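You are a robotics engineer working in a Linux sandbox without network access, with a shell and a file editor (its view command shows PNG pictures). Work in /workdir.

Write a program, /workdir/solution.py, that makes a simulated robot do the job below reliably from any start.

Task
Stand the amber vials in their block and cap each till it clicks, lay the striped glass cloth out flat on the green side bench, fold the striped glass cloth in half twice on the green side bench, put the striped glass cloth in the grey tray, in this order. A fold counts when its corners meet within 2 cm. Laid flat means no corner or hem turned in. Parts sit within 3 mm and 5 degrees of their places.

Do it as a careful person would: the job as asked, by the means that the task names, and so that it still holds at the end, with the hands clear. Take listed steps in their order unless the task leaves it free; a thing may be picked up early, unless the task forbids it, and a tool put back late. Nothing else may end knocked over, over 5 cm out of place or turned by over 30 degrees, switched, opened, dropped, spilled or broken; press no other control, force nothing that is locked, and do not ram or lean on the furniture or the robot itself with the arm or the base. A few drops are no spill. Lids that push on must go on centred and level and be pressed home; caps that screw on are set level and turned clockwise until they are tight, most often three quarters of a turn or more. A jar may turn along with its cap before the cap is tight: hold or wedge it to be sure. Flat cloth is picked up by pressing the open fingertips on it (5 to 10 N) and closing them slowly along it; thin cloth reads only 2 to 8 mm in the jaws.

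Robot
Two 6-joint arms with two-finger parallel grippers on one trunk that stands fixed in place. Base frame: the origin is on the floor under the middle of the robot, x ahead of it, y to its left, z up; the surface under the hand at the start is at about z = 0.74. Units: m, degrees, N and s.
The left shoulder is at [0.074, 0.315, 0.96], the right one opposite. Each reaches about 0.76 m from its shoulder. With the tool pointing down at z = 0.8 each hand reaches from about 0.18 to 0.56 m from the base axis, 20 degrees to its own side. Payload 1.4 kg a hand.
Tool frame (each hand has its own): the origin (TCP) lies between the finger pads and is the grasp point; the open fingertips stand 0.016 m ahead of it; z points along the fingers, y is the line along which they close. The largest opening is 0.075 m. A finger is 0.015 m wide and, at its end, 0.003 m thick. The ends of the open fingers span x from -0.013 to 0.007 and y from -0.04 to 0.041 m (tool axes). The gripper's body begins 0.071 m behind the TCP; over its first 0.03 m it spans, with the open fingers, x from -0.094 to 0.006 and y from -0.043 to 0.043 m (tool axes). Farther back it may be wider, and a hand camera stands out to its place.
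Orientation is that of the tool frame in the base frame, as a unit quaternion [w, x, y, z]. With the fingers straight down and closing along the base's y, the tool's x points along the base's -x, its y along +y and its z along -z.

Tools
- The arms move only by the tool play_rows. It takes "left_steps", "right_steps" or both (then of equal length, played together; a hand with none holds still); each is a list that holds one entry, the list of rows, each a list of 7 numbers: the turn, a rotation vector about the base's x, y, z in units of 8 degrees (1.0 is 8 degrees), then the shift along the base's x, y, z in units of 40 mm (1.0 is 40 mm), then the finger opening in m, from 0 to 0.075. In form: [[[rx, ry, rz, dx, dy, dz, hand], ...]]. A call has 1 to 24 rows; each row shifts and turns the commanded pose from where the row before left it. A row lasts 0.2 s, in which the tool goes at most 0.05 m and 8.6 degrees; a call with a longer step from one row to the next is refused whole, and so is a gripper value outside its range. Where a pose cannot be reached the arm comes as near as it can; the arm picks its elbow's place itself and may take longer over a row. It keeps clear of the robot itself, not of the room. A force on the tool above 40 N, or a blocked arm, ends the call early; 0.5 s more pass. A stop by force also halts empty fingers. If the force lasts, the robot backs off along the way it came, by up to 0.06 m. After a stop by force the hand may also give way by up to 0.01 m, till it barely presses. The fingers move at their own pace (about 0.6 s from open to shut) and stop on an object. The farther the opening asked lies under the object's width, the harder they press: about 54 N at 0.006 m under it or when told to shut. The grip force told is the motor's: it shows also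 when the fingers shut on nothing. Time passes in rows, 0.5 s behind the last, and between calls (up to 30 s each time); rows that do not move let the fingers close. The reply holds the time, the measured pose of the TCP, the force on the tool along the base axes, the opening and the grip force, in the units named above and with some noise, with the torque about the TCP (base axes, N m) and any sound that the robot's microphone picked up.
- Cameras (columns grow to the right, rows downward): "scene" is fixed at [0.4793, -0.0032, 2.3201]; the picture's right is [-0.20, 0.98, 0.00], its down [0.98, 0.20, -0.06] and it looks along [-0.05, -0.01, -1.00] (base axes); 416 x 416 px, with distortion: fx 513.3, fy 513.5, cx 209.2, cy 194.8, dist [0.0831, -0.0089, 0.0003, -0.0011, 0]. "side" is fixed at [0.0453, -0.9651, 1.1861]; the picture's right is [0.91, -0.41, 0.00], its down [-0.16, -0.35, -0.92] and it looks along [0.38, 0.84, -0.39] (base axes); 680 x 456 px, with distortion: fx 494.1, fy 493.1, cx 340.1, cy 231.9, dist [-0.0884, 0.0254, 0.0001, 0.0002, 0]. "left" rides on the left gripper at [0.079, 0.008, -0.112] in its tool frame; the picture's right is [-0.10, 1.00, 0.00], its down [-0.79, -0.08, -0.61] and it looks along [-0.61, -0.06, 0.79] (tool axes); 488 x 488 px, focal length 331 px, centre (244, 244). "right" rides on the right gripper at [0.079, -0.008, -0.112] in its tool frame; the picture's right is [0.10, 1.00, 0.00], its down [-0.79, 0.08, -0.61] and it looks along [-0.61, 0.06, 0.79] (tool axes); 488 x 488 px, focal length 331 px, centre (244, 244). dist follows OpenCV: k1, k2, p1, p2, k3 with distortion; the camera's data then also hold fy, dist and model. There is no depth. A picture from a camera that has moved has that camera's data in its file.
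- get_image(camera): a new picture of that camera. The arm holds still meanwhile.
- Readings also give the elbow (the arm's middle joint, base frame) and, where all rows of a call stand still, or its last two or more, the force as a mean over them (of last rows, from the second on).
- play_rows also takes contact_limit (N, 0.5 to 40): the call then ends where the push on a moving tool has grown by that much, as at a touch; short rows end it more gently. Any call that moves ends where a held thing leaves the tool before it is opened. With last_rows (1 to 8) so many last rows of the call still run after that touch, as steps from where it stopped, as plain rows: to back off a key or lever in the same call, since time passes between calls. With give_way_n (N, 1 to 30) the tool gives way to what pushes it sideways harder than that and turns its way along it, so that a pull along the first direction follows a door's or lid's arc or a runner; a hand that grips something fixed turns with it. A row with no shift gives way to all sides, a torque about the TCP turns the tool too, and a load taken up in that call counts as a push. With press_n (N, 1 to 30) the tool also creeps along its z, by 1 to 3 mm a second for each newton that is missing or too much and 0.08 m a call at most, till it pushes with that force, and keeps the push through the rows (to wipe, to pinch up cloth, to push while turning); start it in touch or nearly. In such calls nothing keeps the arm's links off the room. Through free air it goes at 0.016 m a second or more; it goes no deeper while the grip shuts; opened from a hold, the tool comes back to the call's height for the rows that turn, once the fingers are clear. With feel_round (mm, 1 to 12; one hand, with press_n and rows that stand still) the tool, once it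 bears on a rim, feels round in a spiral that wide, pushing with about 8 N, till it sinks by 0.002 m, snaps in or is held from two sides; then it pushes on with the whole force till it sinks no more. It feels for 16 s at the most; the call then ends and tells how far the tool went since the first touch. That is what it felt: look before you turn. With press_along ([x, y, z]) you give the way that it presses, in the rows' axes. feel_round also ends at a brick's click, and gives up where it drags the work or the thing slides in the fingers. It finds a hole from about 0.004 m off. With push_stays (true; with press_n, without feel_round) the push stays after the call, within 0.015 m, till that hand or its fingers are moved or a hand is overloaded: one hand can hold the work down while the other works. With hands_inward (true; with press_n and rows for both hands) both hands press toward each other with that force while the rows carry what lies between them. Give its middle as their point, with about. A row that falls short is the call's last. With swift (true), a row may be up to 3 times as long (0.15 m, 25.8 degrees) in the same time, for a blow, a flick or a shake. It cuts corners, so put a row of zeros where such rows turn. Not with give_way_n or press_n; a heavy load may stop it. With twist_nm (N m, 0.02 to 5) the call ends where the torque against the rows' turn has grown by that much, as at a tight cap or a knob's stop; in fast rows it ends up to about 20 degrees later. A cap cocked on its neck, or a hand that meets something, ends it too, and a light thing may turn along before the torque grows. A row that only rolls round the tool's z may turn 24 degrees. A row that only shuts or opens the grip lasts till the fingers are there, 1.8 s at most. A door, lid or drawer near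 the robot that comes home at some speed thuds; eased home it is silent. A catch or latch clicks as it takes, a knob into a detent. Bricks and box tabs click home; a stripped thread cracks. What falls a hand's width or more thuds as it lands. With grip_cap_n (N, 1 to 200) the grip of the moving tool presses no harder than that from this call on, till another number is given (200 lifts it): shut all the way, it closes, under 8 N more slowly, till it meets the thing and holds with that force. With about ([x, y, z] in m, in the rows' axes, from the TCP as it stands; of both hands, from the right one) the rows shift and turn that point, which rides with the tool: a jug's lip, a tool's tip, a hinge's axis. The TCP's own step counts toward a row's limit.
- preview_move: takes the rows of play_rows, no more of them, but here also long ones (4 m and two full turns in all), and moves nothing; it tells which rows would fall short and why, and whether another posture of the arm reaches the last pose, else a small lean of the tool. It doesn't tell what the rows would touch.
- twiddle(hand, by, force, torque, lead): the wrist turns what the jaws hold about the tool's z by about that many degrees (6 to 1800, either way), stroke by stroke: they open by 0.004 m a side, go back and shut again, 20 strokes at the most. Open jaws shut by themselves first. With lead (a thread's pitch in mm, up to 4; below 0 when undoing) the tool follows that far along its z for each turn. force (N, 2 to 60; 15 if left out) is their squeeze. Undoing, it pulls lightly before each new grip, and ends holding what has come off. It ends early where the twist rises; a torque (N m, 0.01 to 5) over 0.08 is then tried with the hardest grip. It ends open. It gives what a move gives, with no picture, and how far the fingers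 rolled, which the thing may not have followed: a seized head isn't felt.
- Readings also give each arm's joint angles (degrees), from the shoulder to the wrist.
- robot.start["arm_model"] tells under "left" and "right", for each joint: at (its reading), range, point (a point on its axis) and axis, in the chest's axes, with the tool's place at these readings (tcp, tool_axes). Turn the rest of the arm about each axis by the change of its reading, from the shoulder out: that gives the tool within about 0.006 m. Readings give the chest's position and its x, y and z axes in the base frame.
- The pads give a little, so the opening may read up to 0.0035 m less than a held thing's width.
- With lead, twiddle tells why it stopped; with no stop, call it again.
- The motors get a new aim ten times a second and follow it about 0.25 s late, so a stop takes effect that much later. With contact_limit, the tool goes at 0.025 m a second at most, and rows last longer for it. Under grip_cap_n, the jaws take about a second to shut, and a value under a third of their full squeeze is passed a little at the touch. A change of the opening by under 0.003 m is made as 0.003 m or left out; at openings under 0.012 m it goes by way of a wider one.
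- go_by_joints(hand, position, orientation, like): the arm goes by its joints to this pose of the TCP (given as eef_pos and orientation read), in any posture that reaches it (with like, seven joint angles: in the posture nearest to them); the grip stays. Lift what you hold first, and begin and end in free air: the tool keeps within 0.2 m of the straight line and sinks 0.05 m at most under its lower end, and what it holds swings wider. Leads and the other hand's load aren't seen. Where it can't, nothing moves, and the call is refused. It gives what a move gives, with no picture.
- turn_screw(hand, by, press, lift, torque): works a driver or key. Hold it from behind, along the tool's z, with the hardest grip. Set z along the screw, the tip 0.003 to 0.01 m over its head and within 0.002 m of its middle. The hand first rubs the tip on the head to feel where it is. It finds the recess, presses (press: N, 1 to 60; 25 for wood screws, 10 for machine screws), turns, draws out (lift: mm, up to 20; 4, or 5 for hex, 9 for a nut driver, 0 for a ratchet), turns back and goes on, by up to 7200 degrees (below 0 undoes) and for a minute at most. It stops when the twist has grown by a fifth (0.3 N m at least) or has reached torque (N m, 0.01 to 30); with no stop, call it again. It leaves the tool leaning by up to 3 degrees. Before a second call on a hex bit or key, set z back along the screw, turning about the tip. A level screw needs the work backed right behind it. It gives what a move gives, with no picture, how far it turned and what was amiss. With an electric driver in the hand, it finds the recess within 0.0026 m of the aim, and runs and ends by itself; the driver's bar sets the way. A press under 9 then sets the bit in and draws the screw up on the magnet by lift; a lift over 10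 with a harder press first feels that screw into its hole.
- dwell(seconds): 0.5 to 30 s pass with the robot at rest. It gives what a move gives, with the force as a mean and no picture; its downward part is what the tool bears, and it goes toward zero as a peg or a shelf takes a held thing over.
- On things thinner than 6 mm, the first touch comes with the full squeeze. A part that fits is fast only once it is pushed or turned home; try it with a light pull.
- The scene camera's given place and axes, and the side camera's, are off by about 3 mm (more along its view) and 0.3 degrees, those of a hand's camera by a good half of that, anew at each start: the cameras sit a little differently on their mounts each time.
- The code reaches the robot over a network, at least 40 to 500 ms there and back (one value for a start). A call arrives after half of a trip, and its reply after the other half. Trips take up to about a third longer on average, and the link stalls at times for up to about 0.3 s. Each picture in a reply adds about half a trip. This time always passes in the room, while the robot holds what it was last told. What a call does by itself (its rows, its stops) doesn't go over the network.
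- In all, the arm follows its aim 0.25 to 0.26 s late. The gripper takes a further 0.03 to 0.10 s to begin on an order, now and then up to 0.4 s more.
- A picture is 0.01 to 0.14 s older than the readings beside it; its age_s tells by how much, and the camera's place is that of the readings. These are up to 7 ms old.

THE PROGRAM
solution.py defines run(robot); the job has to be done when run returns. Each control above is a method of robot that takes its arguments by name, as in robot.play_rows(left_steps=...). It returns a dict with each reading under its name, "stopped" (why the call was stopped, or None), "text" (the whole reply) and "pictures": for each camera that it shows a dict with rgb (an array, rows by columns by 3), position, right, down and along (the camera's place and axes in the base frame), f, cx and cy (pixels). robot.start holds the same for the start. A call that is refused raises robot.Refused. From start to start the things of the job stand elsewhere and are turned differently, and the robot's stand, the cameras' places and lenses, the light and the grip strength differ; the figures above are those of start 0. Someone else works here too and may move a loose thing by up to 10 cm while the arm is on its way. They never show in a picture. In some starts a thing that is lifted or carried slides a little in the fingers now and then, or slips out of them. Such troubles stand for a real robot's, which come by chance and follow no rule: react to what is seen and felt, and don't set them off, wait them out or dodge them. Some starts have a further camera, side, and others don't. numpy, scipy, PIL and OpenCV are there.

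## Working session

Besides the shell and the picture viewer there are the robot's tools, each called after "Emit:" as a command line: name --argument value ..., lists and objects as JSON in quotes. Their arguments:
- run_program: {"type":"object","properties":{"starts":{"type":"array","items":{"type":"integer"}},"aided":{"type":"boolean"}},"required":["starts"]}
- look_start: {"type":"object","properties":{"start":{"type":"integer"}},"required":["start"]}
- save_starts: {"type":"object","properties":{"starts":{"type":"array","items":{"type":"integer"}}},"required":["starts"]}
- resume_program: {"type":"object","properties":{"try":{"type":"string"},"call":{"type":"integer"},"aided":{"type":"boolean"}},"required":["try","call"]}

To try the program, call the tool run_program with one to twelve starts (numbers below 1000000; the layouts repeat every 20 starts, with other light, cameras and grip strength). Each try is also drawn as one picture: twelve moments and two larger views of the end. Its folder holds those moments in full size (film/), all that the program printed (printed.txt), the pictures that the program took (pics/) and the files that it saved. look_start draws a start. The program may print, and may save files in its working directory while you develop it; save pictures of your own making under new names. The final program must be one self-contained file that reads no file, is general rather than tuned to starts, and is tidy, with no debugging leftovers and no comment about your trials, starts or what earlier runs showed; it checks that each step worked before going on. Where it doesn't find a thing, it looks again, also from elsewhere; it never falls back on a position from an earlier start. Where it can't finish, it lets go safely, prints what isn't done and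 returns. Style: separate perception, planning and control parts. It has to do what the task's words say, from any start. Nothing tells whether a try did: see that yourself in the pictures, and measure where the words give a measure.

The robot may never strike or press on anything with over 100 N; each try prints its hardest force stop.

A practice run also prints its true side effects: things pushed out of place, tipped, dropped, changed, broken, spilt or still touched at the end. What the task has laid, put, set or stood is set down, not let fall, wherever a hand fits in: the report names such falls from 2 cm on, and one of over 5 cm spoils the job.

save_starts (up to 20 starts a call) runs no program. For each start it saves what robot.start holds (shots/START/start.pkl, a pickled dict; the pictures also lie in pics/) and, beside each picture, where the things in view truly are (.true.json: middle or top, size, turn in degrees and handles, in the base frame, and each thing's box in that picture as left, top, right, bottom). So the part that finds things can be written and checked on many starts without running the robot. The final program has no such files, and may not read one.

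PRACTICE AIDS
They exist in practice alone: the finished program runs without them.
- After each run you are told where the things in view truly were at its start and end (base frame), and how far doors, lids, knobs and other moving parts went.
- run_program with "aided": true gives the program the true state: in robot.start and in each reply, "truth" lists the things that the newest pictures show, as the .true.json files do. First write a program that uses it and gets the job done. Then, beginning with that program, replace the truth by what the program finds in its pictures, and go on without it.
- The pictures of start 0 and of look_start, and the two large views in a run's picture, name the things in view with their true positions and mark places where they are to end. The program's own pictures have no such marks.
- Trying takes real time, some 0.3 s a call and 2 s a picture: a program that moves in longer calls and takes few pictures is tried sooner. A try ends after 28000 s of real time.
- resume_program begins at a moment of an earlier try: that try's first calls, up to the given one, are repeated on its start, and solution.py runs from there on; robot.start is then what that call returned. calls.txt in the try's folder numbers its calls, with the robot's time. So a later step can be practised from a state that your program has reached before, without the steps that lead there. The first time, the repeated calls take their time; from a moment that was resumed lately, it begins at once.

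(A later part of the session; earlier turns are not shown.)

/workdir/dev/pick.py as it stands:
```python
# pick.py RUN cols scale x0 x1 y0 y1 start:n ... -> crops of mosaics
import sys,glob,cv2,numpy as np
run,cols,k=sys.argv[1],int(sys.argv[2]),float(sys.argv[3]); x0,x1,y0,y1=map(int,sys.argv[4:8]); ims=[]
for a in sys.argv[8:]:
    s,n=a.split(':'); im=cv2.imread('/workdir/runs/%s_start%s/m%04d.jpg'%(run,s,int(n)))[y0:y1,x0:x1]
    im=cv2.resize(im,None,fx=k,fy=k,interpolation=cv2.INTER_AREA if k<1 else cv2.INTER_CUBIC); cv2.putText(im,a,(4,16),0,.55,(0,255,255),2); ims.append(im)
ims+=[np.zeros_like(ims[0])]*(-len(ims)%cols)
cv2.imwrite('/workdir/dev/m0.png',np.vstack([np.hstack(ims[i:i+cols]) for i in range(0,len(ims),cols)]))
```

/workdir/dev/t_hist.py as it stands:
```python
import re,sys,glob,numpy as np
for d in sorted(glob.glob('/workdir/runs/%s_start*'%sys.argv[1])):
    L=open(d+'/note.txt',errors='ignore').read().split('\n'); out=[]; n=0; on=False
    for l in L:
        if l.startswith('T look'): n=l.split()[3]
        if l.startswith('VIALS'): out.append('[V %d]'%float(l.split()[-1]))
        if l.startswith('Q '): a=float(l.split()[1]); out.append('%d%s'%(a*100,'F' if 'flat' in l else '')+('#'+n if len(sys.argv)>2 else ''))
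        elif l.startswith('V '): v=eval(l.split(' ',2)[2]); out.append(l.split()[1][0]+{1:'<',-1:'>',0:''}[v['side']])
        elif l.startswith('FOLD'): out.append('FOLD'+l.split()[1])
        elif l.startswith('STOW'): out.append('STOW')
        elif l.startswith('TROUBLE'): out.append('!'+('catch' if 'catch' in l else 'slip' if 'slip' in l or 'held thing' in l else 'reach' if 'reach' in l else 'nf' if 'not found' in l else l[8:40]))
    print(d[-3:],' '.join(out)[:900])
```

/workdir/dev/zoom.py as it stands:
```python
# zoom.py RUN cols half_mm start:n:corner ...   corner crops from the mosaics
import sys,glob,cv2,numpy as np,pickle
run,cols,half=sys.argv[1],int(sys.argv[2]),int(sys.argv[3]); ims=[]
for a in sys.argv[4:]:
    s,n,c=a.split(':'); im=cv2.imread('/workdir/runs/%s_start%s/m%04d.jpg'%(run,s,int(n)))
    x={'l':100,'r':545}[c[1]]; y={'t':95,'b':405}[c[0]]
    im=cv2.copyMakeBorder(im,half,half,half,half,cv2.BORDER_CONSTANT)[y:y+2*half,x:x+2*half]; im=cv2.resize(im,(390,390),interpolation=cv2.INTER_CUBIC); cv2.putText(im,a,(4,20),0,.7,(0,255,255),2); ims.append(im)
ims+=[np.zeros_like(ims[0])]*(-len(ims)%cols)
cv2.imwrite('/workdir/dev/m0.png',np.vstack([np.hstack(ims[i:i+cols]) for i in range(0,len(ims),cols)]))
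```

```bash
cd /workdir; python3 dev/t_hist.py 026 1; python3 dev/t_ear.py 026 023 022; python3 dev/pick.py 026 4 0.66 20 630 20 480 208:175 238:175 238:201 248:398 248:426 268:129 268:185 276:156
```

```text
208 26#48 h 53#70 e< 65#101 e> !catch 64#121 e> 98#148 e< 99#175 !spread  FOLD1 50#204 36#229 42#245 45#259 35#284 41#300 45#315 35#343 40#358 46#374 FOLD2 26#399 24#427 24#457 !slip 24#480 STOW 26#513 !nf
216 25#50 h 45#72 p 56#102 e> 98#128 e< 100F#155 FOLD1 50#177 33#201 40#217 46#231 41#258 46#274 39#303 45#319 48#334 FOLD2 26#359 25#387 23#416 20#444 STOW !slip 20#471 STOW 17#504 !nf
218 26#47 h 30#69 p 55#96 e> 88#123 e< !slip 35#148 p 45#175 p 43#199 h 28#222 p 49#248 p 47#273 h 37#296 p 44#323 p 43#348 h 35#375 p 46#404 e> 91#434 e< !slip 90#456 !spread  FOLD1 50#487 39#513 44#527 48#541 37#567 43#581 48#597 39#621 45#636 49#652 FOLD2 25#677 27#707 26#737 27#765 STOW 15#796
230 25#49 h 48#76 e> 74#106 e< !catch 73#127 e> 71#156 e< 97F#186 FOLD1 51#209 FOLD2 21#235 18#265 20#295 20#326 STOW 24#358 24#358 h 24#382 h !reach
238 27#47 h 32#71 p 65#99 e> 90#124 e< !slip 91#147 e< 96#175 e< 95#201 !spread  FOLD1 51#232 FOLD2 27#258 26#286 26#314 25#344 STOW 14#376 14#376 h 27#404 h 27#426 p 47#454 p 56#480 e> 89#504 !spread  FOLD1 52#535 38#562 44#578 48#592 36#617 41#633 45#649
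248 26#50 h !catch 27#67 h 28#91 p 56#120 e> !slip 37#150 p !reach 37#165 p !reach 40#187 p !catch 41#218 p !catch 38#242 p !reach 38#260 p !reach 41#284 p !slip 40#315 p 53#342 e> 91#371 e> 98#398 e> 96#426 !spread  FOLD1 52#461 41#486 48#502 49#518 37#542 44#556 49#570 36#594 41#608 46#624 FOLD2 21#654 !slip 21#677 !catch 22#698 !catch 21#719 STOW !catch 22#745 STOW 25#776 !nf
250 25#49 h 33#74 p 53#100 e> 95#129 e< 98F#157 FOLD1 !catch 98F#178 FOLD1 49#199 37#227 42#243 46#258 39#286 44#302 47#316 41#343 46#359 48#374 FOLD2 25#400 22#430 25#459
258 27#47 h 31#69 p 56#96 p 56#120 e> 97F#147 FOLD1 50#174 38#201 44#215 48#229 35#256 41#271 46#285 37#309 42#324 47#338 FOLD2 26#363 24#393 !slip 24#415 !slip 24#437 STOW !slip 24#462 STOW 15#493
268 26#52 h 51#74 e> 73#101 e< 95#129 e> 96#157 e> 95#185 !spread  FOLD1 52#219 39#246 45#261 49#275 42#299 47#315 37#339 44#353 48#368 FOLD2 28#394 28#394 h 25#416 h 21#438 p !reach
270 25#49 h 42#84 p !catch 42#113 p !catch 31#138 p 57#163 p 53#188 e> 95#216 e< 97F#243 FOLD1 51#269 36#295 43#310 48#324 35#348 40#362 46#376 35#401 42#416 46#430 FOLD2 28#455 24#484 18#513 16#544 STOW 25#577
276 25#49 h 36#72 p 56#104 e> 86#128 e< 97#156 e> 95#183 e< 97#210 !spread  FOLD1 50#240 34#264 42#280 47#296 39#320 46#335 49#349 36#373 42#388 47#404 FOLD2 25#430 25#459 25#489 25#519 STOW 16#551
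278 27#47 h 33#69 p !catch 34#90 p 40#118 e> 86#144 e< 98F#171 FOLD1 49#196 35#220 41#234 47#248 38#274 44#289 48#303 37#330 43#346 46#361 FOLD2 27#386 !slip 27#409 22#438 21#467 STOW 20#499
026_start208 #148 c1 free< 11>31
026_start238 #147 c2 HELD3.8 23>6; #147 c3 free< 43>30; #175 c1 HELD1.8 7>26; #175 c3 free< 30>27
026_start248 #371 c3 free> 83>41; #398 c3 free> 41>44
026_start268 #129 c3 free> 35>24; #157 c3 free> 24>54
026_start270 #216 c3 free< 28>13
026_start276 #183 c1 HELD2.4 3>25
023_start162 #716 c1 HELD1.9 27>21; #716 c3 free< 34>12
023_start166 #416 c1 free< 27>41; #442 c1 free< 41>26; #470 c1 HELD2.4 26>33; #498 c1 free< 33>28; #526 c1 HELD3.1 28>26; #803 c1 HELD2.0 30>29
023_start168 #440 c1 free< 69>70; #440 c3 HELD2.0 22>19; #466 c1 free< 70>71; #492 c1 free< 71>77; #518 c1 free< 77>72; #545 c1 free< 72>75; #572 c1 free< 75>73; #598 c1 free< 73>74
023_start169 #396 c3 free< 35>39; #422 c3 free< 39>34; #449 c3 free< 34>37; #475 c3 free< 37>37; #502 c3 free< 37>37; #528 c3 free< 37>34; #554 c1 HELD2.0 19>23; #554 c3 free< 34>41
023_start170 #343 c3 free< 31>31; #371 c3 free< 31>32; #398 c3 free< 32>32; #426 c3 free< 32>31; #453 c3 free< 31>33; #479 c3 free< 33>33; #505 c3 free< 33>34
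023_start171 #639 c1 free< 33>17
023_start173 #379 c1 free> 66>19; #379 c3 HELD1.8 47>56; #407 c3 free< 56>54; #435 c1 HELD2.2 20>22; #435 c3 free< 54>46; #463 c1 HELD2.2 22>22; #463 c3 free< 46>55; #489 c1 HELD1.8 22>22; #489 c3 free< 55>54; #515 c1 HELD2.2 22>25; #515 c3 free< 54>50; #542 c1 HELD1.8 25>21; #542 c3 free< 50>49; #725 c1 HELD1.8 20>25; #725 c3 free< 42>35; #751 c1 HELD2.2 25>19; #751 c3 free< 35>34; #777 c3 HELD2.2 34>41; #805 c1 HELD2.2 15>27; #805 c3 free< 41>40
023_start176 #445 c1 free< 66>67; #445 c3 HELD2.1 35>42; #471 c1 free< 67>63; #471 c3 HELD2.1 42>43; #497 c1 HELD1.8 63>47; #497 c3 free> 43>29
023_start178 #353 c3 free< 62>9
022_start140 #122 c3 free> 82>80; #150 c3 free> 80>87; #177 c3 free> 87>17
022_start141 #169 c3 free< 29>21; #196 c3 free< 21>31; #223 c3 free< 31>29; #250 c3 free< 29>20; #276 c3 free< 20>25; #302 c3 free< 25>22; #328 c3 free< 22>26; #433 c1 free> 20>23
022_start142 #126 c0 free< 5>54; #126 c3 free< 85>23; #153 c0 free< 54>5; #153 c3 free< 23>24; #341 c3 free< 51>33; #367 c3 free< 33>32; #393 c3 free< 32>37
022_start143 #425 c0 HELD2.2 24>5; #425 c1 free< 23>13; #425 c2 free< 24>5; #425 c3 HELD2.0 23>12
022_start145 #247 c1 HELD1.8 34>12; #247 c2 HELD2.9 45>36; #247 c3 free< 20>25; #274 c2 free> 36>12; #274 c3 HELD1.9 25>23
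022_start146 #383 c3 free> 24>24
022_start149 #340 c1 free< 23>20; #366 c1 free< 20>30; #410 c1 HELD2.6 26>19
022_start153 #195 c1 free< 37>18; #195 c3 HELD1.9 17>23; #223 c1 HELD1.9 18>27; #223 c3 free> 23>15; #251 c1 free< 27>21; #277 c1 HELD2.2 21>35; #304 c1 free< 35>25; #331 c1 free< 25>31; #359 c1 free< 31>18; #359 c3 HELD2.6 20>28
```

View /workdir/dev/m0.png

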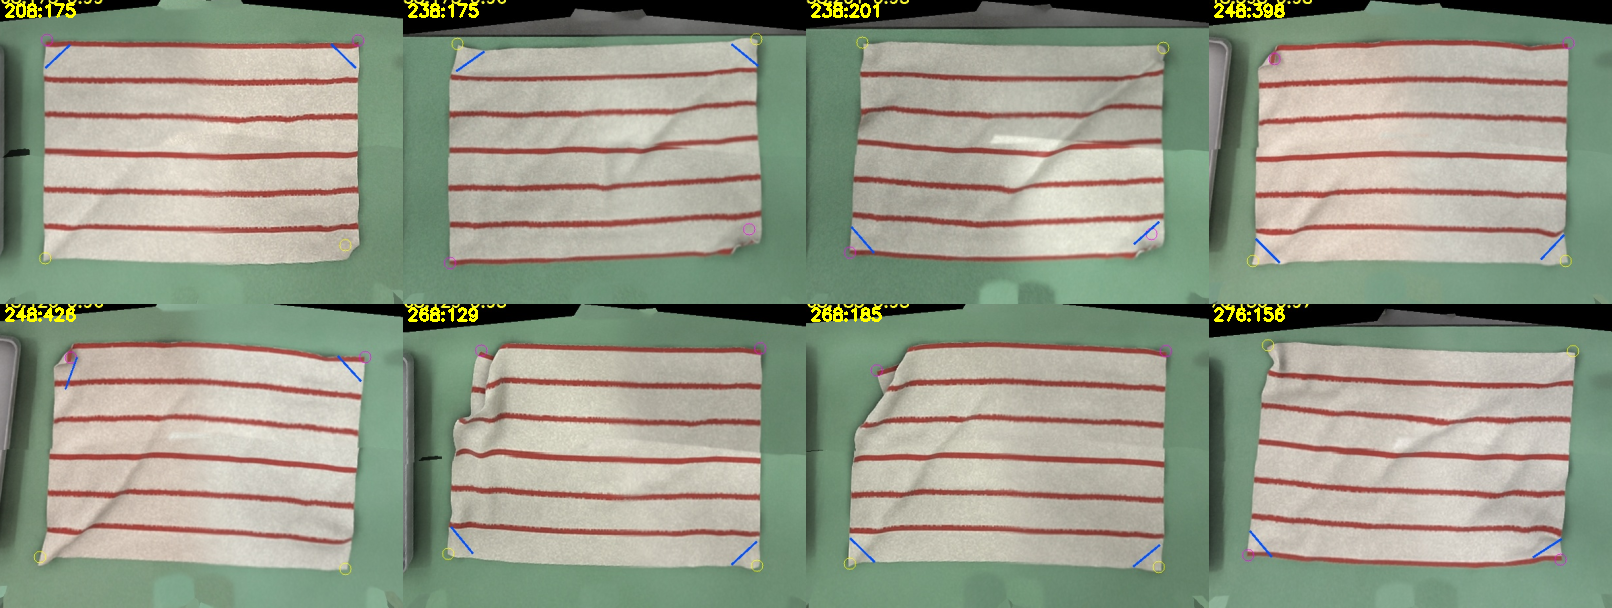

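```bash
cd /workdir; python3 dev/pick.py 026 4 0.66 20 630 20 480 216:128 216:155 230:186 250:157 250:178 258:147 270:243 278:171; cp dev/m0.png dev/m1.png;  python3 dev/zoom.py 026 4 70 208:175:br 238:175:br 238:201:br 248:398:tl 248:426:tl 268:129:tl 268:157:tl 268:185:tl; python3 dev/t_f2.py 026 "FOLD 1"
```

```text
208 #204 FOLD 1 lean1 22.0 [[3.4, 2.7]] 0-1:[30,15,-2] 3-2:[-4,-5,-5] len [476, 457] before [310, 331, 471, 455]
216 #177 FOLD 1 lean1 22.0 [[2.7, 2.4]] 0-1:[6,0,0] 3-2:[2,1,6] len [474, 473] before [331, 331, 470, 463]
218 #487 FOLD 1 lean1 22.0 [[2.6, 2.6]] 0-1:[-19,-33,-28] 3-2:[-8,-17,14] len [469, 453] before [280, 305, 466, 385]
230 #209 FOLD 1 lean1 22.0 [[2.3, 2.3]] 0-1:[-6,-57,7] 3-2:[6,-17,3] len [472, 431] before [321, 328, 473, 464]
238 #232 FOLD 1 lean1 22.0 [[2.1, 2.1]] 0-1:[9,7,-4] 3-2:[-64,-13,22] len [456, 473] before [318, 282, 458, 456]
238 #535 FOLD 1 lean1 22.0 [[2.4, 2.1]] 0-1:[38,0,8] 3-2:[3,-33,23] len [442, 474] before [301, 291, 415, 471]
248 #461 FOLD 1 lean1 22.0 [[2.5, 2.3]] 0-1:[-3,-6,-2] 3-2:[-69,30,-1] len [439, 473] before [322, 305, 446, 463]
250 #178 FOLD 1 lean1 22.0 [[0.0, 2.5], '!the fingers did not catch the cl'] 0-1:[322,-16,2] 3-2:[331,0,-6] len [475, 459] before [325, 331, 470, 467]
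250 #199 FOLD 1 lean1 22.0 [[2.3, 2.5]] 0-1:[12,-4,2] 3-2:[4,0,0] len [476, 472] before [322, 331, 475, 459]
258 #174 FOLD 1 lean1 22.0 [[2.7, 2.3]] 0-1:[3,5,0] 3-2:[1,1,10] len [470, 474] before [331, 327, 454, 470]
268 #219 FOLD 1 lean1 22.0 [[2.4, 2.1]] 0-1:[-5,-10,-2] 3-2:[-79,58,-2] len [409, 474] before [327, 295, 438, 468]
270 #269 FOLD 1 lean1 22.0 [[2.2, 2.5]] 0-1:[-34,-18,-2] 3-2:[3,-20,3] len [471, 473] before [322, 326, 468, 466]
276 #240 FOLD 1 lean1 22.0 [[2.5, 2.4]] 0-1:[7,-4,7] 3-2:[-5,-6,17] len [472, 474] before [316, 323, 467, 459]
278 #196 FOLD 1 lean1 22.0 [[2.4, 2.4]] 0-1:[6,-2,1] 3-2:[-6,-9,1] len [466, 473] before [328, 310, 464, 469]
```

View /workdir/dev/m1.png

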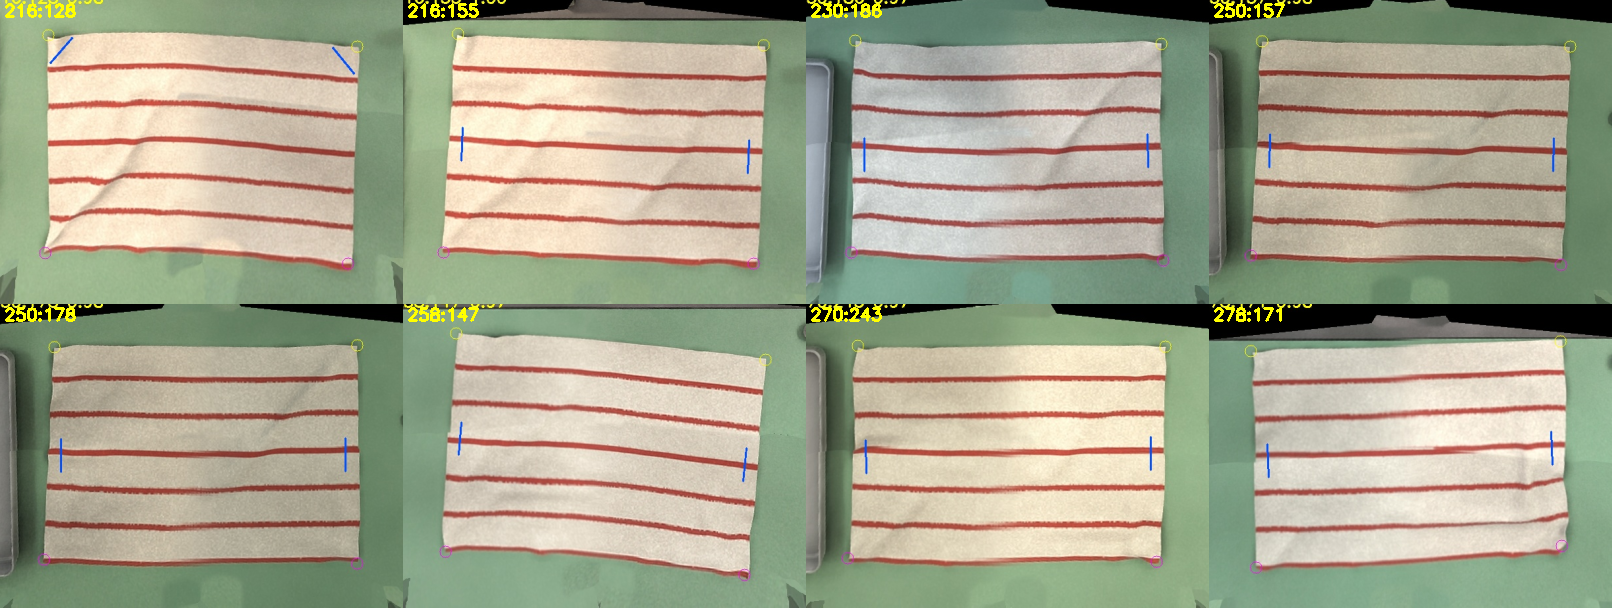

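View /workdir/dev/m0.png

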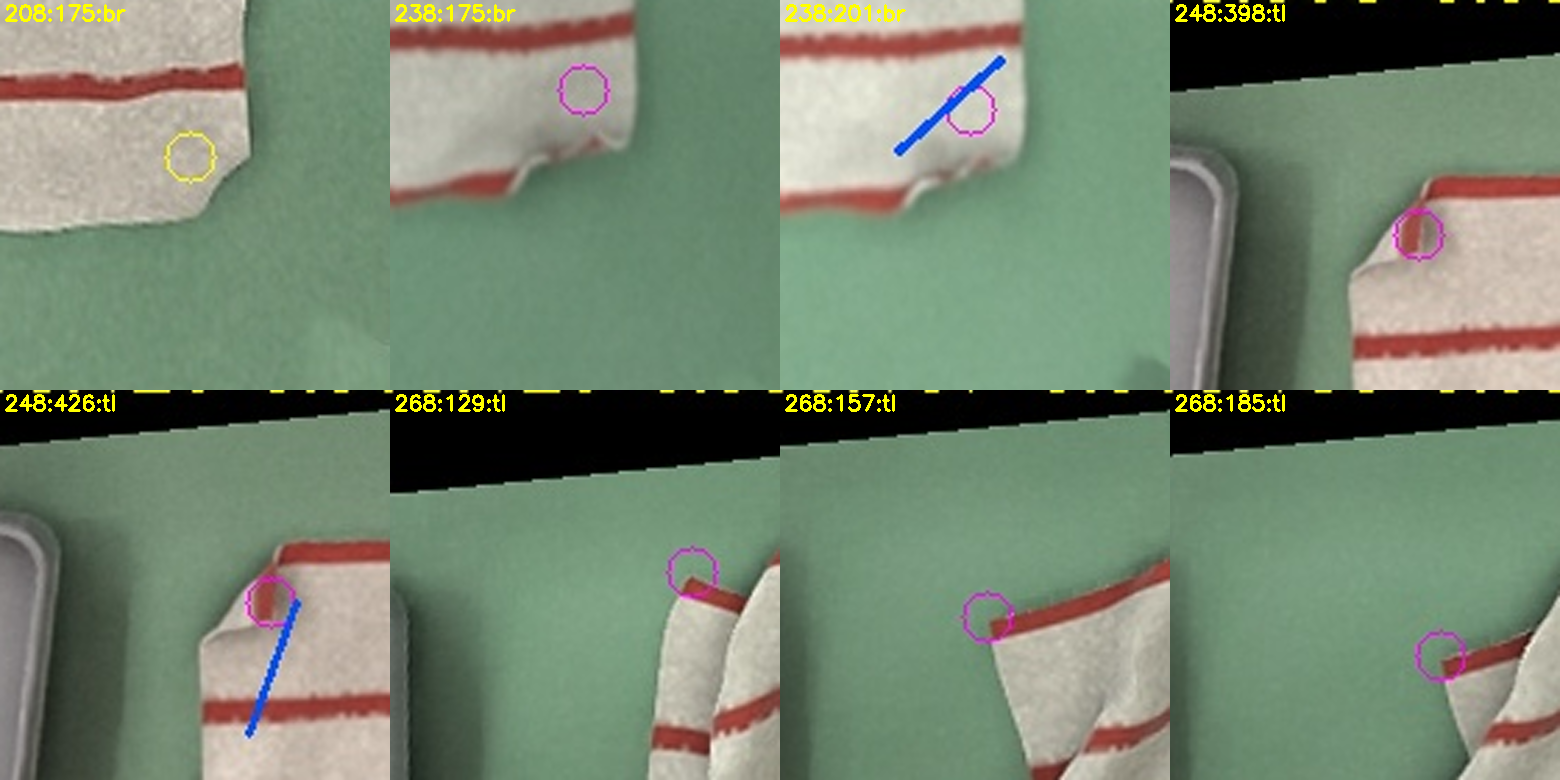

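```bash
cd /workdir; cat dev/t_f2.py; python3 dev/t_f2.py 022 "FOLD" | cut -c1-220; echo; python3 dev/t_f2.py 023 "FOLD 2" | cut -c1-220; echo; python3 dev/t_f2.py 026 "FOLD 2" | cut -c1-260
```

```text
import re,sys,glob,numpy as np
def C(l): return np.array(eval(re.search(r'\[\[.*\]\]',l).group(0)),float)
def off(c,ref=None):
    return ' '.join('%d-%d:%s'%(i,j,str((c[i]-c[j]).astype(int).tolist()).replace(' ','')) for i,j in ref)
for d in sorted(glob.glob('/workdir/runs/%s_start*'%sys.argv[1])):
    L=open(d+'/note.txt',errors='ignore').read().split('\n'); cur=None; last=None
    for i,l in enumerate(L):
        if l.startswith(('FOLD','STOW','PART','DRAW','AGAIN')): cur=dict(head=l,before=last,ev=[],up=None,tip=None)
        if cur and l.startswith('TROUBLE'): cur['ev'].append('!'+l[8:40])
        if cur and l.startswith('  lifted'): cur['ev'].append([round(float(x)*1e3,1) for x in re.findall(r'0\.\d+',l)])
        if cur and l.startswith('  up'): cur['tip']=np.array(re.findall(r'-?\d+\.',l)[:3],float)
        if cur and l.startswith('T up') and '[[' in l: cur['up']=C(l)
        if l.startswith('T look') and '[[' in l:
            last=C(l)
            if cur:
                k=cur['head'].split('{')[0].strip()
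                if k in sys.argv[2:]:
                    c=last; s=d[-3:]+' #'+l.split()[3]+' '+re.sub("[{}':,]",'',cur['head']).replace('.0 ',' ')+' '+str(cur['ev'])
                    if k in('FOLD 1','DRAW'): print(s,off(c,((0,1),(3,2))),'len',[int(np.linalg.norm(c[a]-c[b])) for a,b in((0,3),(1,2))],'before',[int(np.linalg.norm(cur['before'][a]-cur['before'][b])) for a,b in((0,1),(3,2),(0,3),(1,2))])
                    else:
                        print(s); b=cur['before']
                        print('      before',off(b,((0,1),(3,2))+(((0,3),(1,2)) if k in('AGAIN','STOW') else ())),'| up',(cur['up']-cur['tip']).astype(int).tolist() if cur['up'] is not None else '')
                        print('      after ',off(c,((0,1),(3,2))+(((0,3),(1,2)) if k!='PART' else ())))
                cur=None

160 #862 FOLD 2 thick 0.0025 press 13 nip 0.048 share 0.5 lean 20 apex 0.16 sweep 0.0 [[2.7]]
      before 0-1:[7,7,-1] 3-2:[-42,-34,1] | up 
      after  0-1:[7,6,-1] 3-2:[-43,21,-10] 0-3:[46,-36,-10] 1-2:[-4,-21,-19]
162 #492 FOLD 2 thick 0.0025 press 13 nip 0.062 share 0.35 lean 45 apex 0.11 sweep 1.0 [[3.1]]
      before 0-1:[-3,-12,0] 3-2:[-5,-23,1] | up 
      after  0-1:[-5,-11,0] 3-2:[-8,-50,-8] 0-3:[2,-15,-1] 1-2:[-1,-54,-9]
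162 #820 FOLD 2 thick 0.004 press 13 nip 0.062 share 0.5 lean 20 apex 0.16 sweep 0.0 [[2.9]]
      before 0-1:[5,-3,15] 3-2:[-4,-14,12] | up 
      after  0-1:[9,-33,-33] 3-2:[-4,-14,13] 0-3:[20,26,-4] 1-2:[7,45,42]
163 #530 FOLD 2 thick 0.0025 press 8 nip 0.048 share 0.35 lean 20 apex 0.16 sweep 0.0 [[6.7]]
      before 0-1:[-2,2,-12] 3-2:[-8,27,-15] | up 
      after  0-1:[-8,13,4] 3-2:[-6,25,-19] 0-3:[3,-4,29] 1-2:[5,8,6]
166 #603 FOLD 2 thick 0.0025 press 8 nip 0.048 share 0.35 lean 20 apex 0.11 sweep 0.0 [[3.1]]
      before 0-1:[7,15,-6] 3-2:[-5,-2,1] | up 
      after  0-1:[3,3,15] 3-2:[-5,-4,-1] 0-3:[-16,11,19] 1-2:[-24,4,3]
166 #883 FOLD 2 thick 0.004 press 8 nip 0.062 share 0.5 lean 20 apex 0.16 sweep 1.0 [[3.7]]
      before 0-1:[14,16,-8] 3-2:[-18,-7,0] | up 
      after  0-1:[10,7,18] 3-2:[-17,-9,3] 0-3:[13,31,20] 1-2:[-14,15,5]
168 #906 FOLD 2 thick 0.0025 press 8 nip 0.062 share 0.35 lean 20 apex 0.16 sweep 0.0 [[2.9]]
      before 0-1:[1,21,2] 3-2:[-8,27,-8] | up 
      after  0-1:[0,15,4] 3-2:[3,-33,1] 0-3:[-6,39,-16] 1-2:[-3,-9,-19]
171 #533 FOLD 2 thick 0.0025 press 13 nip 0.048 share 0.5 lean 45 apex 0.16 sweep 0.0 [[2.4]]
      before 0-1:[37,-68,0] 3-2:[7,-8,6] | up 
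      after  0-1:[39,-67,0] 3-2:[1,-1,-6] 0-3:[10,-8,-2] 1-2:[-28,58,-8]
171 #745 FOLD 2 thick 0.004 press 13 nip 0.062 share 0.5 lean 20 apex 0.16 sweep 0.0 [[10.2]]
      before 0-1:[4,-15,-17] 3-2:[-8,-6,-2] | up 
      after  0-1:[5,-14,-17] 3-2:[6,213,-9] 0-3:[7,-242,-5] 1-2:[8,-15,3]
173 #893 FOLD 2 thick 0.004 press 13 nip 0.048 share 0.5 lean 45 apex 0.11 sweep 1.0 [[2.5]]
      before 0-1:[19,21,11] 3-2:[-13,27,2] | up 
      after  0-1:[37,-87,21] 3-2:[-13,27,2] 0-3:[-8,-16,23] 1-2:[-58,98,4]
178 #500 FOLD 2 thick 0.0025 press 8 nip 0.048 share 0.5 lean 20 apex 0.16 sweep 0.0 [[6.0]]
      before 0-1:[5,-3,6] 3-2:[0,-5,4] | up 
      after  0-1:[4,-1,4] 3-2:[1,-6,-9] 0-3:[-7,-11,-6] 1-2:[-10,-16,-19]

208 #399 FOLD 2 share 0.62 press 16 wide2 0.062 lean2 22.0 [[3.4]]
      before 0-1:[31,12,-1] 3-2:[-4,-1,-3] | up [[67, 12, -212], [51, 4, -190], [59, -11, -213], [24, -19, -223]]
      after  0-1:[20,22,-4] 3-2:[-43,25,0] 0-3:[42,-10,0] 1-2:[-21,-7,4]
216 #359 FOLD 2 share 0.62 press 16 wide2 0.062 lean2 22.0 [[10.5]]
      before 0-1:[5,2,-1] 3-2:[0,0,6] | up [[67, -23, -221], [55, -36, -214], [46, 87, -221], [60, 76, -212]]
      after  0-1:[16,88,-1] 3-2:[44,-19,5] 0-3:[4,-22,-5] 1-2:[32,-129,1]
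218 #677 FOLD 2 share 0.5 press 8 wide2 0.075 lean2 22.0 [[3.9]]
      before 0-1:[-10,-37,-29] 3-2:[-15,-21,16] | up [[70, -18, -200], [67, -18, -193], [77, 19, -192], [64, 41, -162]]
      after  0-1:[18,-11,3] 3-2:[-13,-32,16] 0-3:[16,33,-21] 1-2:[-15,12,-8]
230 #235 FOLD 2 share 0.62 press 8 wide2 0.062 lean2 22.0 [[3.3]]
      before 0-1:[-6,-57,7] 3-2:[6,-17,3] | up [[85, -14, -210], [53, 26, -222], [64, 60, -222], [84, 40, -211]]
      after  0-1:[-15,-22,0] 3-2:[15,21,11] 0-3:[-27,-53,-11] 1-2:[3,-10,0]
238 #258 FOLD 2 share 0.62 press 8 wide2 0.075 lean2 22.0 [[3.2]]
      before 0-1:[9,7,-4] 3-2:[-64,-13,22] | up [[59, -20, -218], [30, -28, -214], [81, -28, -210], [53, 32, -201]]
      after  0-1:[32,-2,0] 3-2:[-57,-3,27] 0-3:[19,0,-27] 1-2:[-70,-1,0]
248 #654 FOLD 2 share 0.62 press 16 wide2 0.075 lean2 22.0 [[4.4]]
      before 0-1:[-3,-3,-1] 3-2:[-63,38,-4] | up [[69, 34, -191], [63, 48, -196], [113, -14, -216], [35, 15, -216]]
      after  0-1:[6,-13,-5] 3-2:[-79,76,5] 0-3:[50,-14,-9] 1-2:[-35,75,1]
250 #400 FOLD 2 share 0.5 press 8 wide2 0.062 lean2 22.0 [[3.2]]
      before 0-1:[9,2,-2] 3-2:[4,-9,1] | up [[74, -32, -210], [69, -1, -212], [65, 48, -226], [71, 27, -210]]
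      after  0-1:[30,-17,2] 3-2:[18,-28,2] 0-3:[22,-20,-1] 1-2:[10,-31,-1]
258 #363 FOLD 2 share 0.62 press 8 wide2 0.062 lean2 22.0 [[4.6]]
      before 0-1:[2,4,0] 3-2:[0,-3,9] | up [[77, -32, -223], [73, -31, -224], [78, 15, -222], [78, 19, -218]]
      after  0-1:[0,-8,-1] 3-2:[-2,-7,15] 0-3:[-1,-5,-17] 1-2:[-3,-4,-1]
268 #394 FOLD 2 share 0.62 press 16 wide2 0.062 lean2 22.0 [[9.9]]
      before 0-1:[-4,15,-7] 3-2:[-92,15,-1] | up [[22, 133, -225], [77, 30, -205], [104, -22, -214], [-5, -100, -225]]
      after  0-1:[-142,96,-8] 3-2:[-140,-104,-2] 0-3:[-4,192,0] 1-2:[-2,-8,6]
270 #455 FOLD 2 share 0.5 press 16 wide2 0.075 lean2 22.0 [[3.7]]
      before 0-1:[-33,-20,-1] 3-2:[9,-15,3] | up [[35, 0, -208], [65, 5, -207], [63, 61, -214], [69, 45, -212]]
      after  0-1:[-18,-7,0] 3-2:[1,-22,10] 0-3:[-28,-23,-10] 1-2:[-9,-38,0]
276 #430 FOLD 2 share 0.5 press 8 wide2 0.075 lean2 22.0 [[5.0]]
      before 0-1:[5,-3,5] 3-2:[-5,-10,19] | up [[27, 10, -195], [54, 3, -218], [35, 49, -218], [26, 46, -210]]
      after  0-1:[-17,-40,-4] 3-2:[-11,-4,14] 0-3:[-7,-50,-14] 1-2:[-1,-14,4]
278 #386 FOLD 2 share 0.5 press 16 wide2 0.062 lean2 22.0 [[5.3]]
      before 0-1:[3,2,1] 3-2:[-6,-16,-2] | up [[78, 5, -206], [7, -25, -224], [72, 23, -218], [67, 23, -202]]
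      after  0-1:[68,1,0] 3-2:[-11,-10,2] 0-3:[21,-19,-1] 1-2:[-58,-30,1]
```

```bash
cd /workdir; cat src/c_plan.py | head -120; sed -n 1,213p src/a_geom.py
```

```text
# =====================================================================================================
# Planning: paths, views and grips
# =====================================================================================================

def line(model, start, end, count):
    """Poses from start to end: straight where the arm can, else by way of its joints."""
    (p0, R0), (p1, R1) = start, end
    turn, parts = rotvec(R1 @ R0.T), np.arange(1, count + 1) / count
    poses = [(p0 + (p1 - p0) * s, rot(turn * s) @ R0) for s in parts]
    if min(model.margin(p, R) for p, R in poses) < min(model.margin(p0, R0), model.margin(p1, R1), 1.5) - 0.2:
        q0, q1 = model.joints(p0, R0), model.joints(p1, R1)
        poses = [model.pose(q0 + (q1 - q0) * s) for s in parts]
    return poses


def plan_rows(models, poses, jaws, stations, speed, turn_speed=38.0):
    """One (position, axes, opening) per row and hand, from the present poses through the stations."""
    hands = [h for h in HANDS if any(h in station for station in stations)]
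    tracks, jaws = {h: [] for h in hands}, dict(jaws)
    for station in stations:
        goals = {h: (np.asarray(station[h][0], float), station[h][1]) if h in station else poses[h] for h in hands}
        jaws.update({h: station[h][2] for h in station if len(station[h]) > 2})
        count = 1
        while True:
            lines = {h: line(models[h], poses[h], goals[h], count) for h in hands}
            excess = max(max(norm(b[0] - a[0]) / speed, np.degrees(norm(rotvec(b[1] @ a[1].T))) / turn_speed)
                         for h in hands for a, b in zip([poses[h]] + lines[h], lines[h])) / 0.2
            if excess <= 1.0 or count > 200:
                break
            count = max(count + 1, int(np.ceil(count * excess)))
        for h in hands:
            tracks[h] += [(p, R, jaws[h]) for p, R in lines[h]]
        poses = goals
    return tracks


def lookout(model, outward, heading):
    """A high pose near the arm's base, turned this many degrees to the arm's own side."""
    side = np.sign(model.base[1])
    return at_height(model.base, 1.0) + 0.22 * direction(side * outward), tool_axes(side * heading, 5)


def gaze(model, target, distance, turn=0.0, tilt=0.0, row=120):
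    """A pose from which the hand camera sees the target clear of the fingers, as near to the wishes as the arm gets."""
    sight = model.seat[1] @ unit([0, (row - 244) / 331, 1])
    options = [(abs(t - tilt) + 0.3 * abs(a - turn), t, a) for t in range(-20, 61, 4) for a in turn + np.arange(-90, 91, 15)]
    for _, t, a in sorted(options):
        R = tool_axes(model.radial(target) + a, t)
        p = target - R @ (distance * sight + model.seat[0])
        if p[2] > BENCH_Z + 0.10 and model.margin(p, R) > 3 and model.distance(p) > 0.17:
            return p, R
    return None


def hand_cloud(model, opening):
    """Points on the fingers, the gripper's body, the wrist and the camera, in the tool's axes."""
    corners = gripper_slabs(opening).reshape(-1, 2, 2, 2, 3)
    steps = [np.array([(1 - s, s) for s in np.linspace(0, 1, n)]) for n in (4, 5, 2)]
    points = np.einsum("ai,bj,ck,nijkx->nabcx", *steps, corners).reshape(-1, 3)
    wrist = [circle(0.036, 10)[0] + (0, 0, z) for z in (-0.1, -0.13, -0.16)]
    camera = model.seat[0] + np.array(np.meshgrid(*[(-0.013, 0.013)] * 3)).reshape(3, -1).T
    rod = np.linspace(model.seat[0], (0.02, 0, model.seat[0][2]), 5) + (0, 0, 0.008)
    return np.vstack([points, *wrist, camera, rod])


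class Room:
    """What a hand must keep clear of: posts (x, y, radius, top) on the bench, and the wall behind it."""

    def __init__(self, posts, survey):
        self.posts, self.wall = np.array(posts, float).reshape(-1, 4), survey.bench.pose[0] + BENCH_DEPTH
        self.on_bench = lambda spot: survey.ends[0] + 0.06 < spot[1] < survey.ends[1] - 0.06

    def clearance(self, points):
        beside = np.linalg.norm(points[:, None, :2] - self.posts[:, :2], axis=2) - self.posts[:, 2]
        return min(np.maximum(beside, 2 * (points[:, 2:] - self.posts[:, 3])).min(initial=1.0), self.wall - points[:, 0].max())


class Grip:
    """How an upright part is held: the tool's tilt, and the part's foot in the tool's axes."""

    def __init__(self, kind, tilt):
        sine, cosine = np.sin(np.radians(tilt)), np.cos(np.radians(tilt))
        point = vec(-0.002, 0, 0.007) if kind is VIAL else vec(0.0005, 0, 0.0105)
        height = 0.035 if kind is VIAL else 0.002 + 0.0055 * cosine + 0.0065 * abs(sine)
        self.kind, self.tilt, self.foot = kind, tilt, point + height * vec(sine, 0, cosine)
        self.wide, self.loose = 2 * kind.radius + 0.016, 2 * kind.radius + 0.007

    def pose(self, foot, heading):
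        R = tool_axes(heading, self.tilt)
        return foot - R @ self.foot, R

    def placed(self, tool):
        """Foot and axis of the part when the tool has this pose."""
        return tool[0] + tool[1] @ self.foot, tool[1] @ tool_axes(0, self.tilt)[2]

    def see(self, view):
        """Measures how the part sits in the fingers. Tells whether it was made out."""
        (p, R), (foot, axis), kind = view.tool, self.placed(view.tool), self.kind
        best = kind.fit(view, foot, axis, R, (0.0012, 0.0005, 0.0005, 0.006))
        if best[2] < 0.7:
            pivot = p + R @ vec(0, 0, 0.009)
            tries = [(pivot + turn @ (foot - pivot) + R @ shift, turn @ axis)
                     for turn in (rot(lean * R[:, 1]) for lean in (0, -0.2, 0.2, -0.4, 0.4))
                     for shift in ((0, 0, 0), (0, 0, 0.005), (0, 0, 0.01), (-0.005, 0, 0), (0.005, 0, 0))]
            slid = max((kind.fit(view, *start, R, (0.003, 0.0005, 0.003, 0.1)) for start in tries), key=lambda fit: fit[2])
            best = slid if slid[2] > best[2] + 0.25 else best
        note("  held", (R.T @ (best[0] - p) - self.foot) * 1e3, "lean %.1f" % np.degrees(np.cross(axis, best[1]) @ R[:, 1]), "%.2f" % best[2])
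        if best[2] > 0.45:
            axis = R.T @ best[1]
            self.foot, self.tilt = R.T @ (best[0] - p), float(np.degrees(np.arctan2(-axis[0], -axis[2])))
        view.hide(kind.hull(*self.placed(view.tool)), 3)
        return best[2] > 0.45

    def best_heading(self, model, foot, opening, room, across=None):
        """(cost, heading) of the best way to hold the hand at a part that stands here, if given across the block."""
        cloud, best = hand_cloud(model, opening), (np.inf, None)
        wish, most, space = (model.radial(foot), 130, 0.012) if across is None else (across, 40, 0.006)
        for turn in sorted(range(-most, most + 1, 10), key=abs):
import copy
from functools import cached_property

import cv2
import numpy as np
from scipy import ndimage
from scipy.optimize import least_squares, linear_sum_assignment
from scipy.spatial.transform import Rotation

# =====================================================================================================
# Geometry and kinematics
# =====================================================================================================

HANDS = ("left", "right")
BENCH_Z = 0.74
OPEN = 0.075
UP = np.array([0.0, 0.0, 1.0])
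DOWN = np.diag([-1.0, 1.0, -1.0])
MOST_ELBOW_BEND = 144.0

# The balls (x, y, z, radius in mm) round the upper arm, the forearm, the wrist and the hand that the arms keep apart.
ARM_BALLS = (((41, 0, 156, 50), (13, -1, 250, 62)),
             ((-32, 50, 21, 42), (-19, -68, 40, 20), (-56, -1, 139, 45), (-47, -51, 254, 11)),
             ((12, 0, 11, 56), (-45, -2, 70, 46)),
             ((-25, -27, -117, 4), (-38, 4, -118, 5), (98, -11, -112, 11), (-122, 51, -59, 2), (-63, -29, -93, 16),
              (-44, -20, 25, 21)))


def vec(*values):
    return np.array(values, float)


def unit(v):
    v = np.asarray(v, float)
    return v / max(np.linalg.norm(v), 1e-12)


def unit_rows(rows):
    return rows / np.maximum(np.linalg.norm(rows, axis=1, keepdims=True), 1e-12)


def norm(v):
    return float(np.linalg.norm(v))


def at_height(p, z):
    return vec(p[0], p[1], z)


def rot(v):
    return cv2.Rodrigues(np.asarray(v, float))[0]


def rotvec(R):
    return Rotation.from_matrix(R).as_rotvec()


def wrap(degrees):
    return (degrees + 180.0) % 360.0 - 180.0


def bearing(v):
    return float(np.degrees(np.arctan2(v[1], v[0])))


def direction(degrees):
    return vec(np.cos(np.radians(degrees)), np.sin(np.radians(degrees)), 0.0)


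def tool_axes(heading, tilt=0.0, roll=0.0):
    """Fingers down, swung by tilt toward the heading (where the hand camera looks), rolled about the heading."""
    h, t, r = np.radians([heading, tilt, roll])
    return rot([0, 0, h]) @ rot([r, 0, 0]) @ rot([0, -t, 0]) @ DOWN


class Kinematics:
    """One arm's joint chain, from the arm model that the robot reports."""

    def __init__(self, model, chest):
        used = [0, 1, 3, 4, 5, 6]
        points = np.array(model["point"], float)[used] + chest
        axes = np.array([unit(model["axis"][i]) for i in used])
        tcp, R = np.array(model["tcp"], float) + chest, np.array(model["tool_axes"], float).T
        for j, angle in enumerate(np.radians(np.array(model["at"])[used])):
            back = rot(-angle * axes[j])
            points[j + 1:] = points[j] + (points[j + 1:] - points[j]) @ back.T
            axes[j + 1:] = axes[j + 1:] @ back.T
            tcp, R = points[j] + back @ (tcp - points[j]), back @ R
        self.points, self.axes, self.tcp, self.R = points, np.round(axes), tcp, np.round(R)
        self.limits = np.radians(np.array(model["range"], float)[used])
        self.limits[2, 1] = np.radians(MOST_ELBOW_BEND)
        self.base = points[0, :2]
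        self.wrist = vec(points[5, 0], points[0, 1], points[5, 2])
        self.wrist_in_tool = self.R.T @ (self.wrist - tcp)

    def chain(self, q):
        """Joint points, joint axes, TCP and tool axes at joint angles q (radians)."""
        R, shift = np.eye(3), np.zeros(3)
        points, axes = np.empty((6, 3)), np.empty((6, 3))
        for j in range(6):
            points[j], axes[j] = R @ self.points[j] + shift, R @ self.axes[j]
            R = R @ rot(q[j] * self.axes[j])
            shift = points[j] - R @ self.points[j]
        return points, axes, R @ self.tcp + shift, R @ self.R

    def forward(self, q):
        return self.chain(q)[2:]

    def solve(self, p, R, offsets=0.0):
        """Joint angles for a tool pose, and how far (degrees) the tightest joint stays inside its range."""
        P = self.points
        wrist = p + R @ self.wrist_in_tool
        out = wrist[:2] - self.base
        swing = np.arctan2(out[1], out[0])
        local = rot([0, 0, -swing]) @ R
        pitch = np.arctan2(local[0, 2], local[2, 2]) % (2 * np.pi)
        yaw = np.arccos(np.clip(local[1, 2] * self.R[1, 2], -1, 1))
        rest = (rot([0, pitch, 0]) @ rot(yaw * self.axes[4])).T @ local @ self.R.T
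        roll = np.arctan2(rest[0, 2], rest[0, 0])
        last = self.wrist[2] - P[3, 2]
        r = np.hypot(*out) - (P[1, 0] - P[0, 0]) - last * np.sin(pitch)
        z = wrist[2] - P[1, 2] - last * np.cos(pitch)
        upper, fore = P[2, 2] - P[1, 2], np.hypot(*(P[3] - P[2])[[0, 2]])
        cosine = (r * r + z * z - upper ** 2 - fore ** 2) / (2 * upper * fore)
        bend = np.arccos(np.clip(cosine, -1, 1))
        shoulder = np.arctan2(r, z) - np.arctan2(fore * np.sin(bend), upper + fore * np.cos(bend))
        elbow = bend - np.arctan2(*(P[3] - P[2])[[0, 2]])
        q = vec(swing * self.axes[0, 2], shoulder, elbow, pitch - shoulder - elbow, yaw, roll)
        read = q - offsets
        margin = min((read - self.limits[:, 0]).min(), (self.limits[:, 1] - read).min(), (bend - 0.2) / 2)
        return q, float(np.degrees(margin)) - 100 * max(cosine - 1, 0)

    def balls(self, p, R):
        """The arm at this tool pose as balls (x, y, z, radius)."""
        q = self.solve(p, R)[0]
        points, turn, frames = self.chain(q)[0], rot(q[0] * self.axes[0]), []
        for j in (1, 2, 3):
            turn = turn @ rot(q[j] * self.axes[j])
            frames.append((points[j], turn))
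        return np.vstack([np.column_stack([origin + balls[:, :3] @ axes.T, balls[:, 3]])
                          for (origin, axes), link in zip(frames + [(p, R)], ARM_BALLS) for balls in [np.array(link) / 1000]])

    def radial(self, p):
        return bearing(np.asarray(p)[:2] - self.base)

    def distance(self, p):
        return norm(np.asarray(p)[:2] - self.base)


class ArmModel(Kinematics):
    """Kinematics with what calibration finds: joint offsets, sag, the camera's seat and the error at mid-reach."""

    USUAL = np.r_[np.radians([0, -0.3, 0.8, 0, 0, 0, 0.45, 0.15]), np.zeros(9)]
    SPREAD = np.r_[np.radians([0.6, 0.5, 0.8, 2.0, 2.0, 2.0, 0.25, 0.15]), 0.0018, 0.0018, 0.0025, [0.003] * 3,
                   [0.002] * 3]

    def __init__(self, start, hand):
        super().__init__(start["arm_model"][hand], np.array(start["chest position"], float))
        picture, model = start["pictures"][hand], start["arm_model"][hand]
        tool = Rotation.from_matrix(np.array(model["tool_axes"], float).T).as_matrix()
        camera = Rotation.from_matrix(np.column_stack([picture[k] for k in ("right", "down", "along")])).as_matrix()
        self.seat = tool.T @ (np.array(picture["position"]) - start[hand + "_eef_pos"]), tool.T @ camera
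        self.errors = self.USUAL.copy()
        self.middle = vec(self.base[0] + 0.39, self.base[1], 0.8)
        self.middle_joints, self.shifts = self.solve(self.middle, DOWN)[0], {}

    def shift(self):
        """The offset of the whole arm with which its error at mid-reach is the calibrated one."""
        key, q = self.errors[:8].tobytes(), self.middle_joints
        if key not in self.shifts:
            self.shifts = {key: self.middle - self.forward(q + self.deviation(q))[0]}
        return self.shifts[key] + self.errors[14:]

    def deviation(self, q):
        e = self.errors
        return e[:6] + vec(0, e[6] * (np.sin(q[1]) - 0.6), 0, e[7] * np.tanh(4 * np.sin(q[1:4].sum())), 0, 0)

    def pose(self, q):
        """The tool's true pose at the joint readings q."""
        p, R = self.forward(q + self.deviation(q))
        return p + self.shift(), R

    def joints(self, p, R):
        """The joint readings at which the tool truly has this pose."""
        q = self.solve(p - self.shift(), R)[0]
        return q - self.deviation(q - self.deviation(q))

    def margin(self, p, R):
        """How far (degrees) the arm stays inside its joints' ranges and away from the trunk."""
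        x, y, z = p - 0.245 * R[:, 2]
        off_trunk = np.hypot(x, max(abs(y) - 0.08, 0)) - 0.17 + 2 * max(z - 1.15, 0)
        return min(self.solve(p - self.shift(), R, self.errors[:6])[1], 200 * off_trunk)

    def true_seat(self):
        return self.seat[0] + self.seat[1] @ self.errors[8:11], self.seat[1] @ rot(self.errors[11:14])

    def camera(self, p, R):
        position, axes = self.true_seat()
        return p + R @ position, R @ axes


FINGERTIPS = np.array([[0.004, -0.0395, 0.0139], [0.004, 0.0395, 0.0139]])


def gripper_slabs(opening):
    """The fingers and the gripper's body as convex pieces of eight corners each, in the tool's axes."""
    fin = [(0.016, -0.007, 0.003), (-0.004, -0.024, 0.009), (-0.026, -0.05, 0.017), (-0.045, -0.094, 0.028),
           (-0.058, -0.094, 0.028)]
    slabs = [[(x, side * (opening / 2 + y), z) for z, far, thick in pair for x in (0.007, far) for y in (0, thick)]
             for pair in zip(fin, fin[1:]) for side in (-1, 1)]
    for zs, half in (((-0.056, -0.068), opening / 2 + 0.028), ((-0.068, -0.085), 0.048)):
        slabs.append([(x, y, z) for z in zs for x in (0.007, -0.094) for y in (-half, half)])
    return np.array(slabs)
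```

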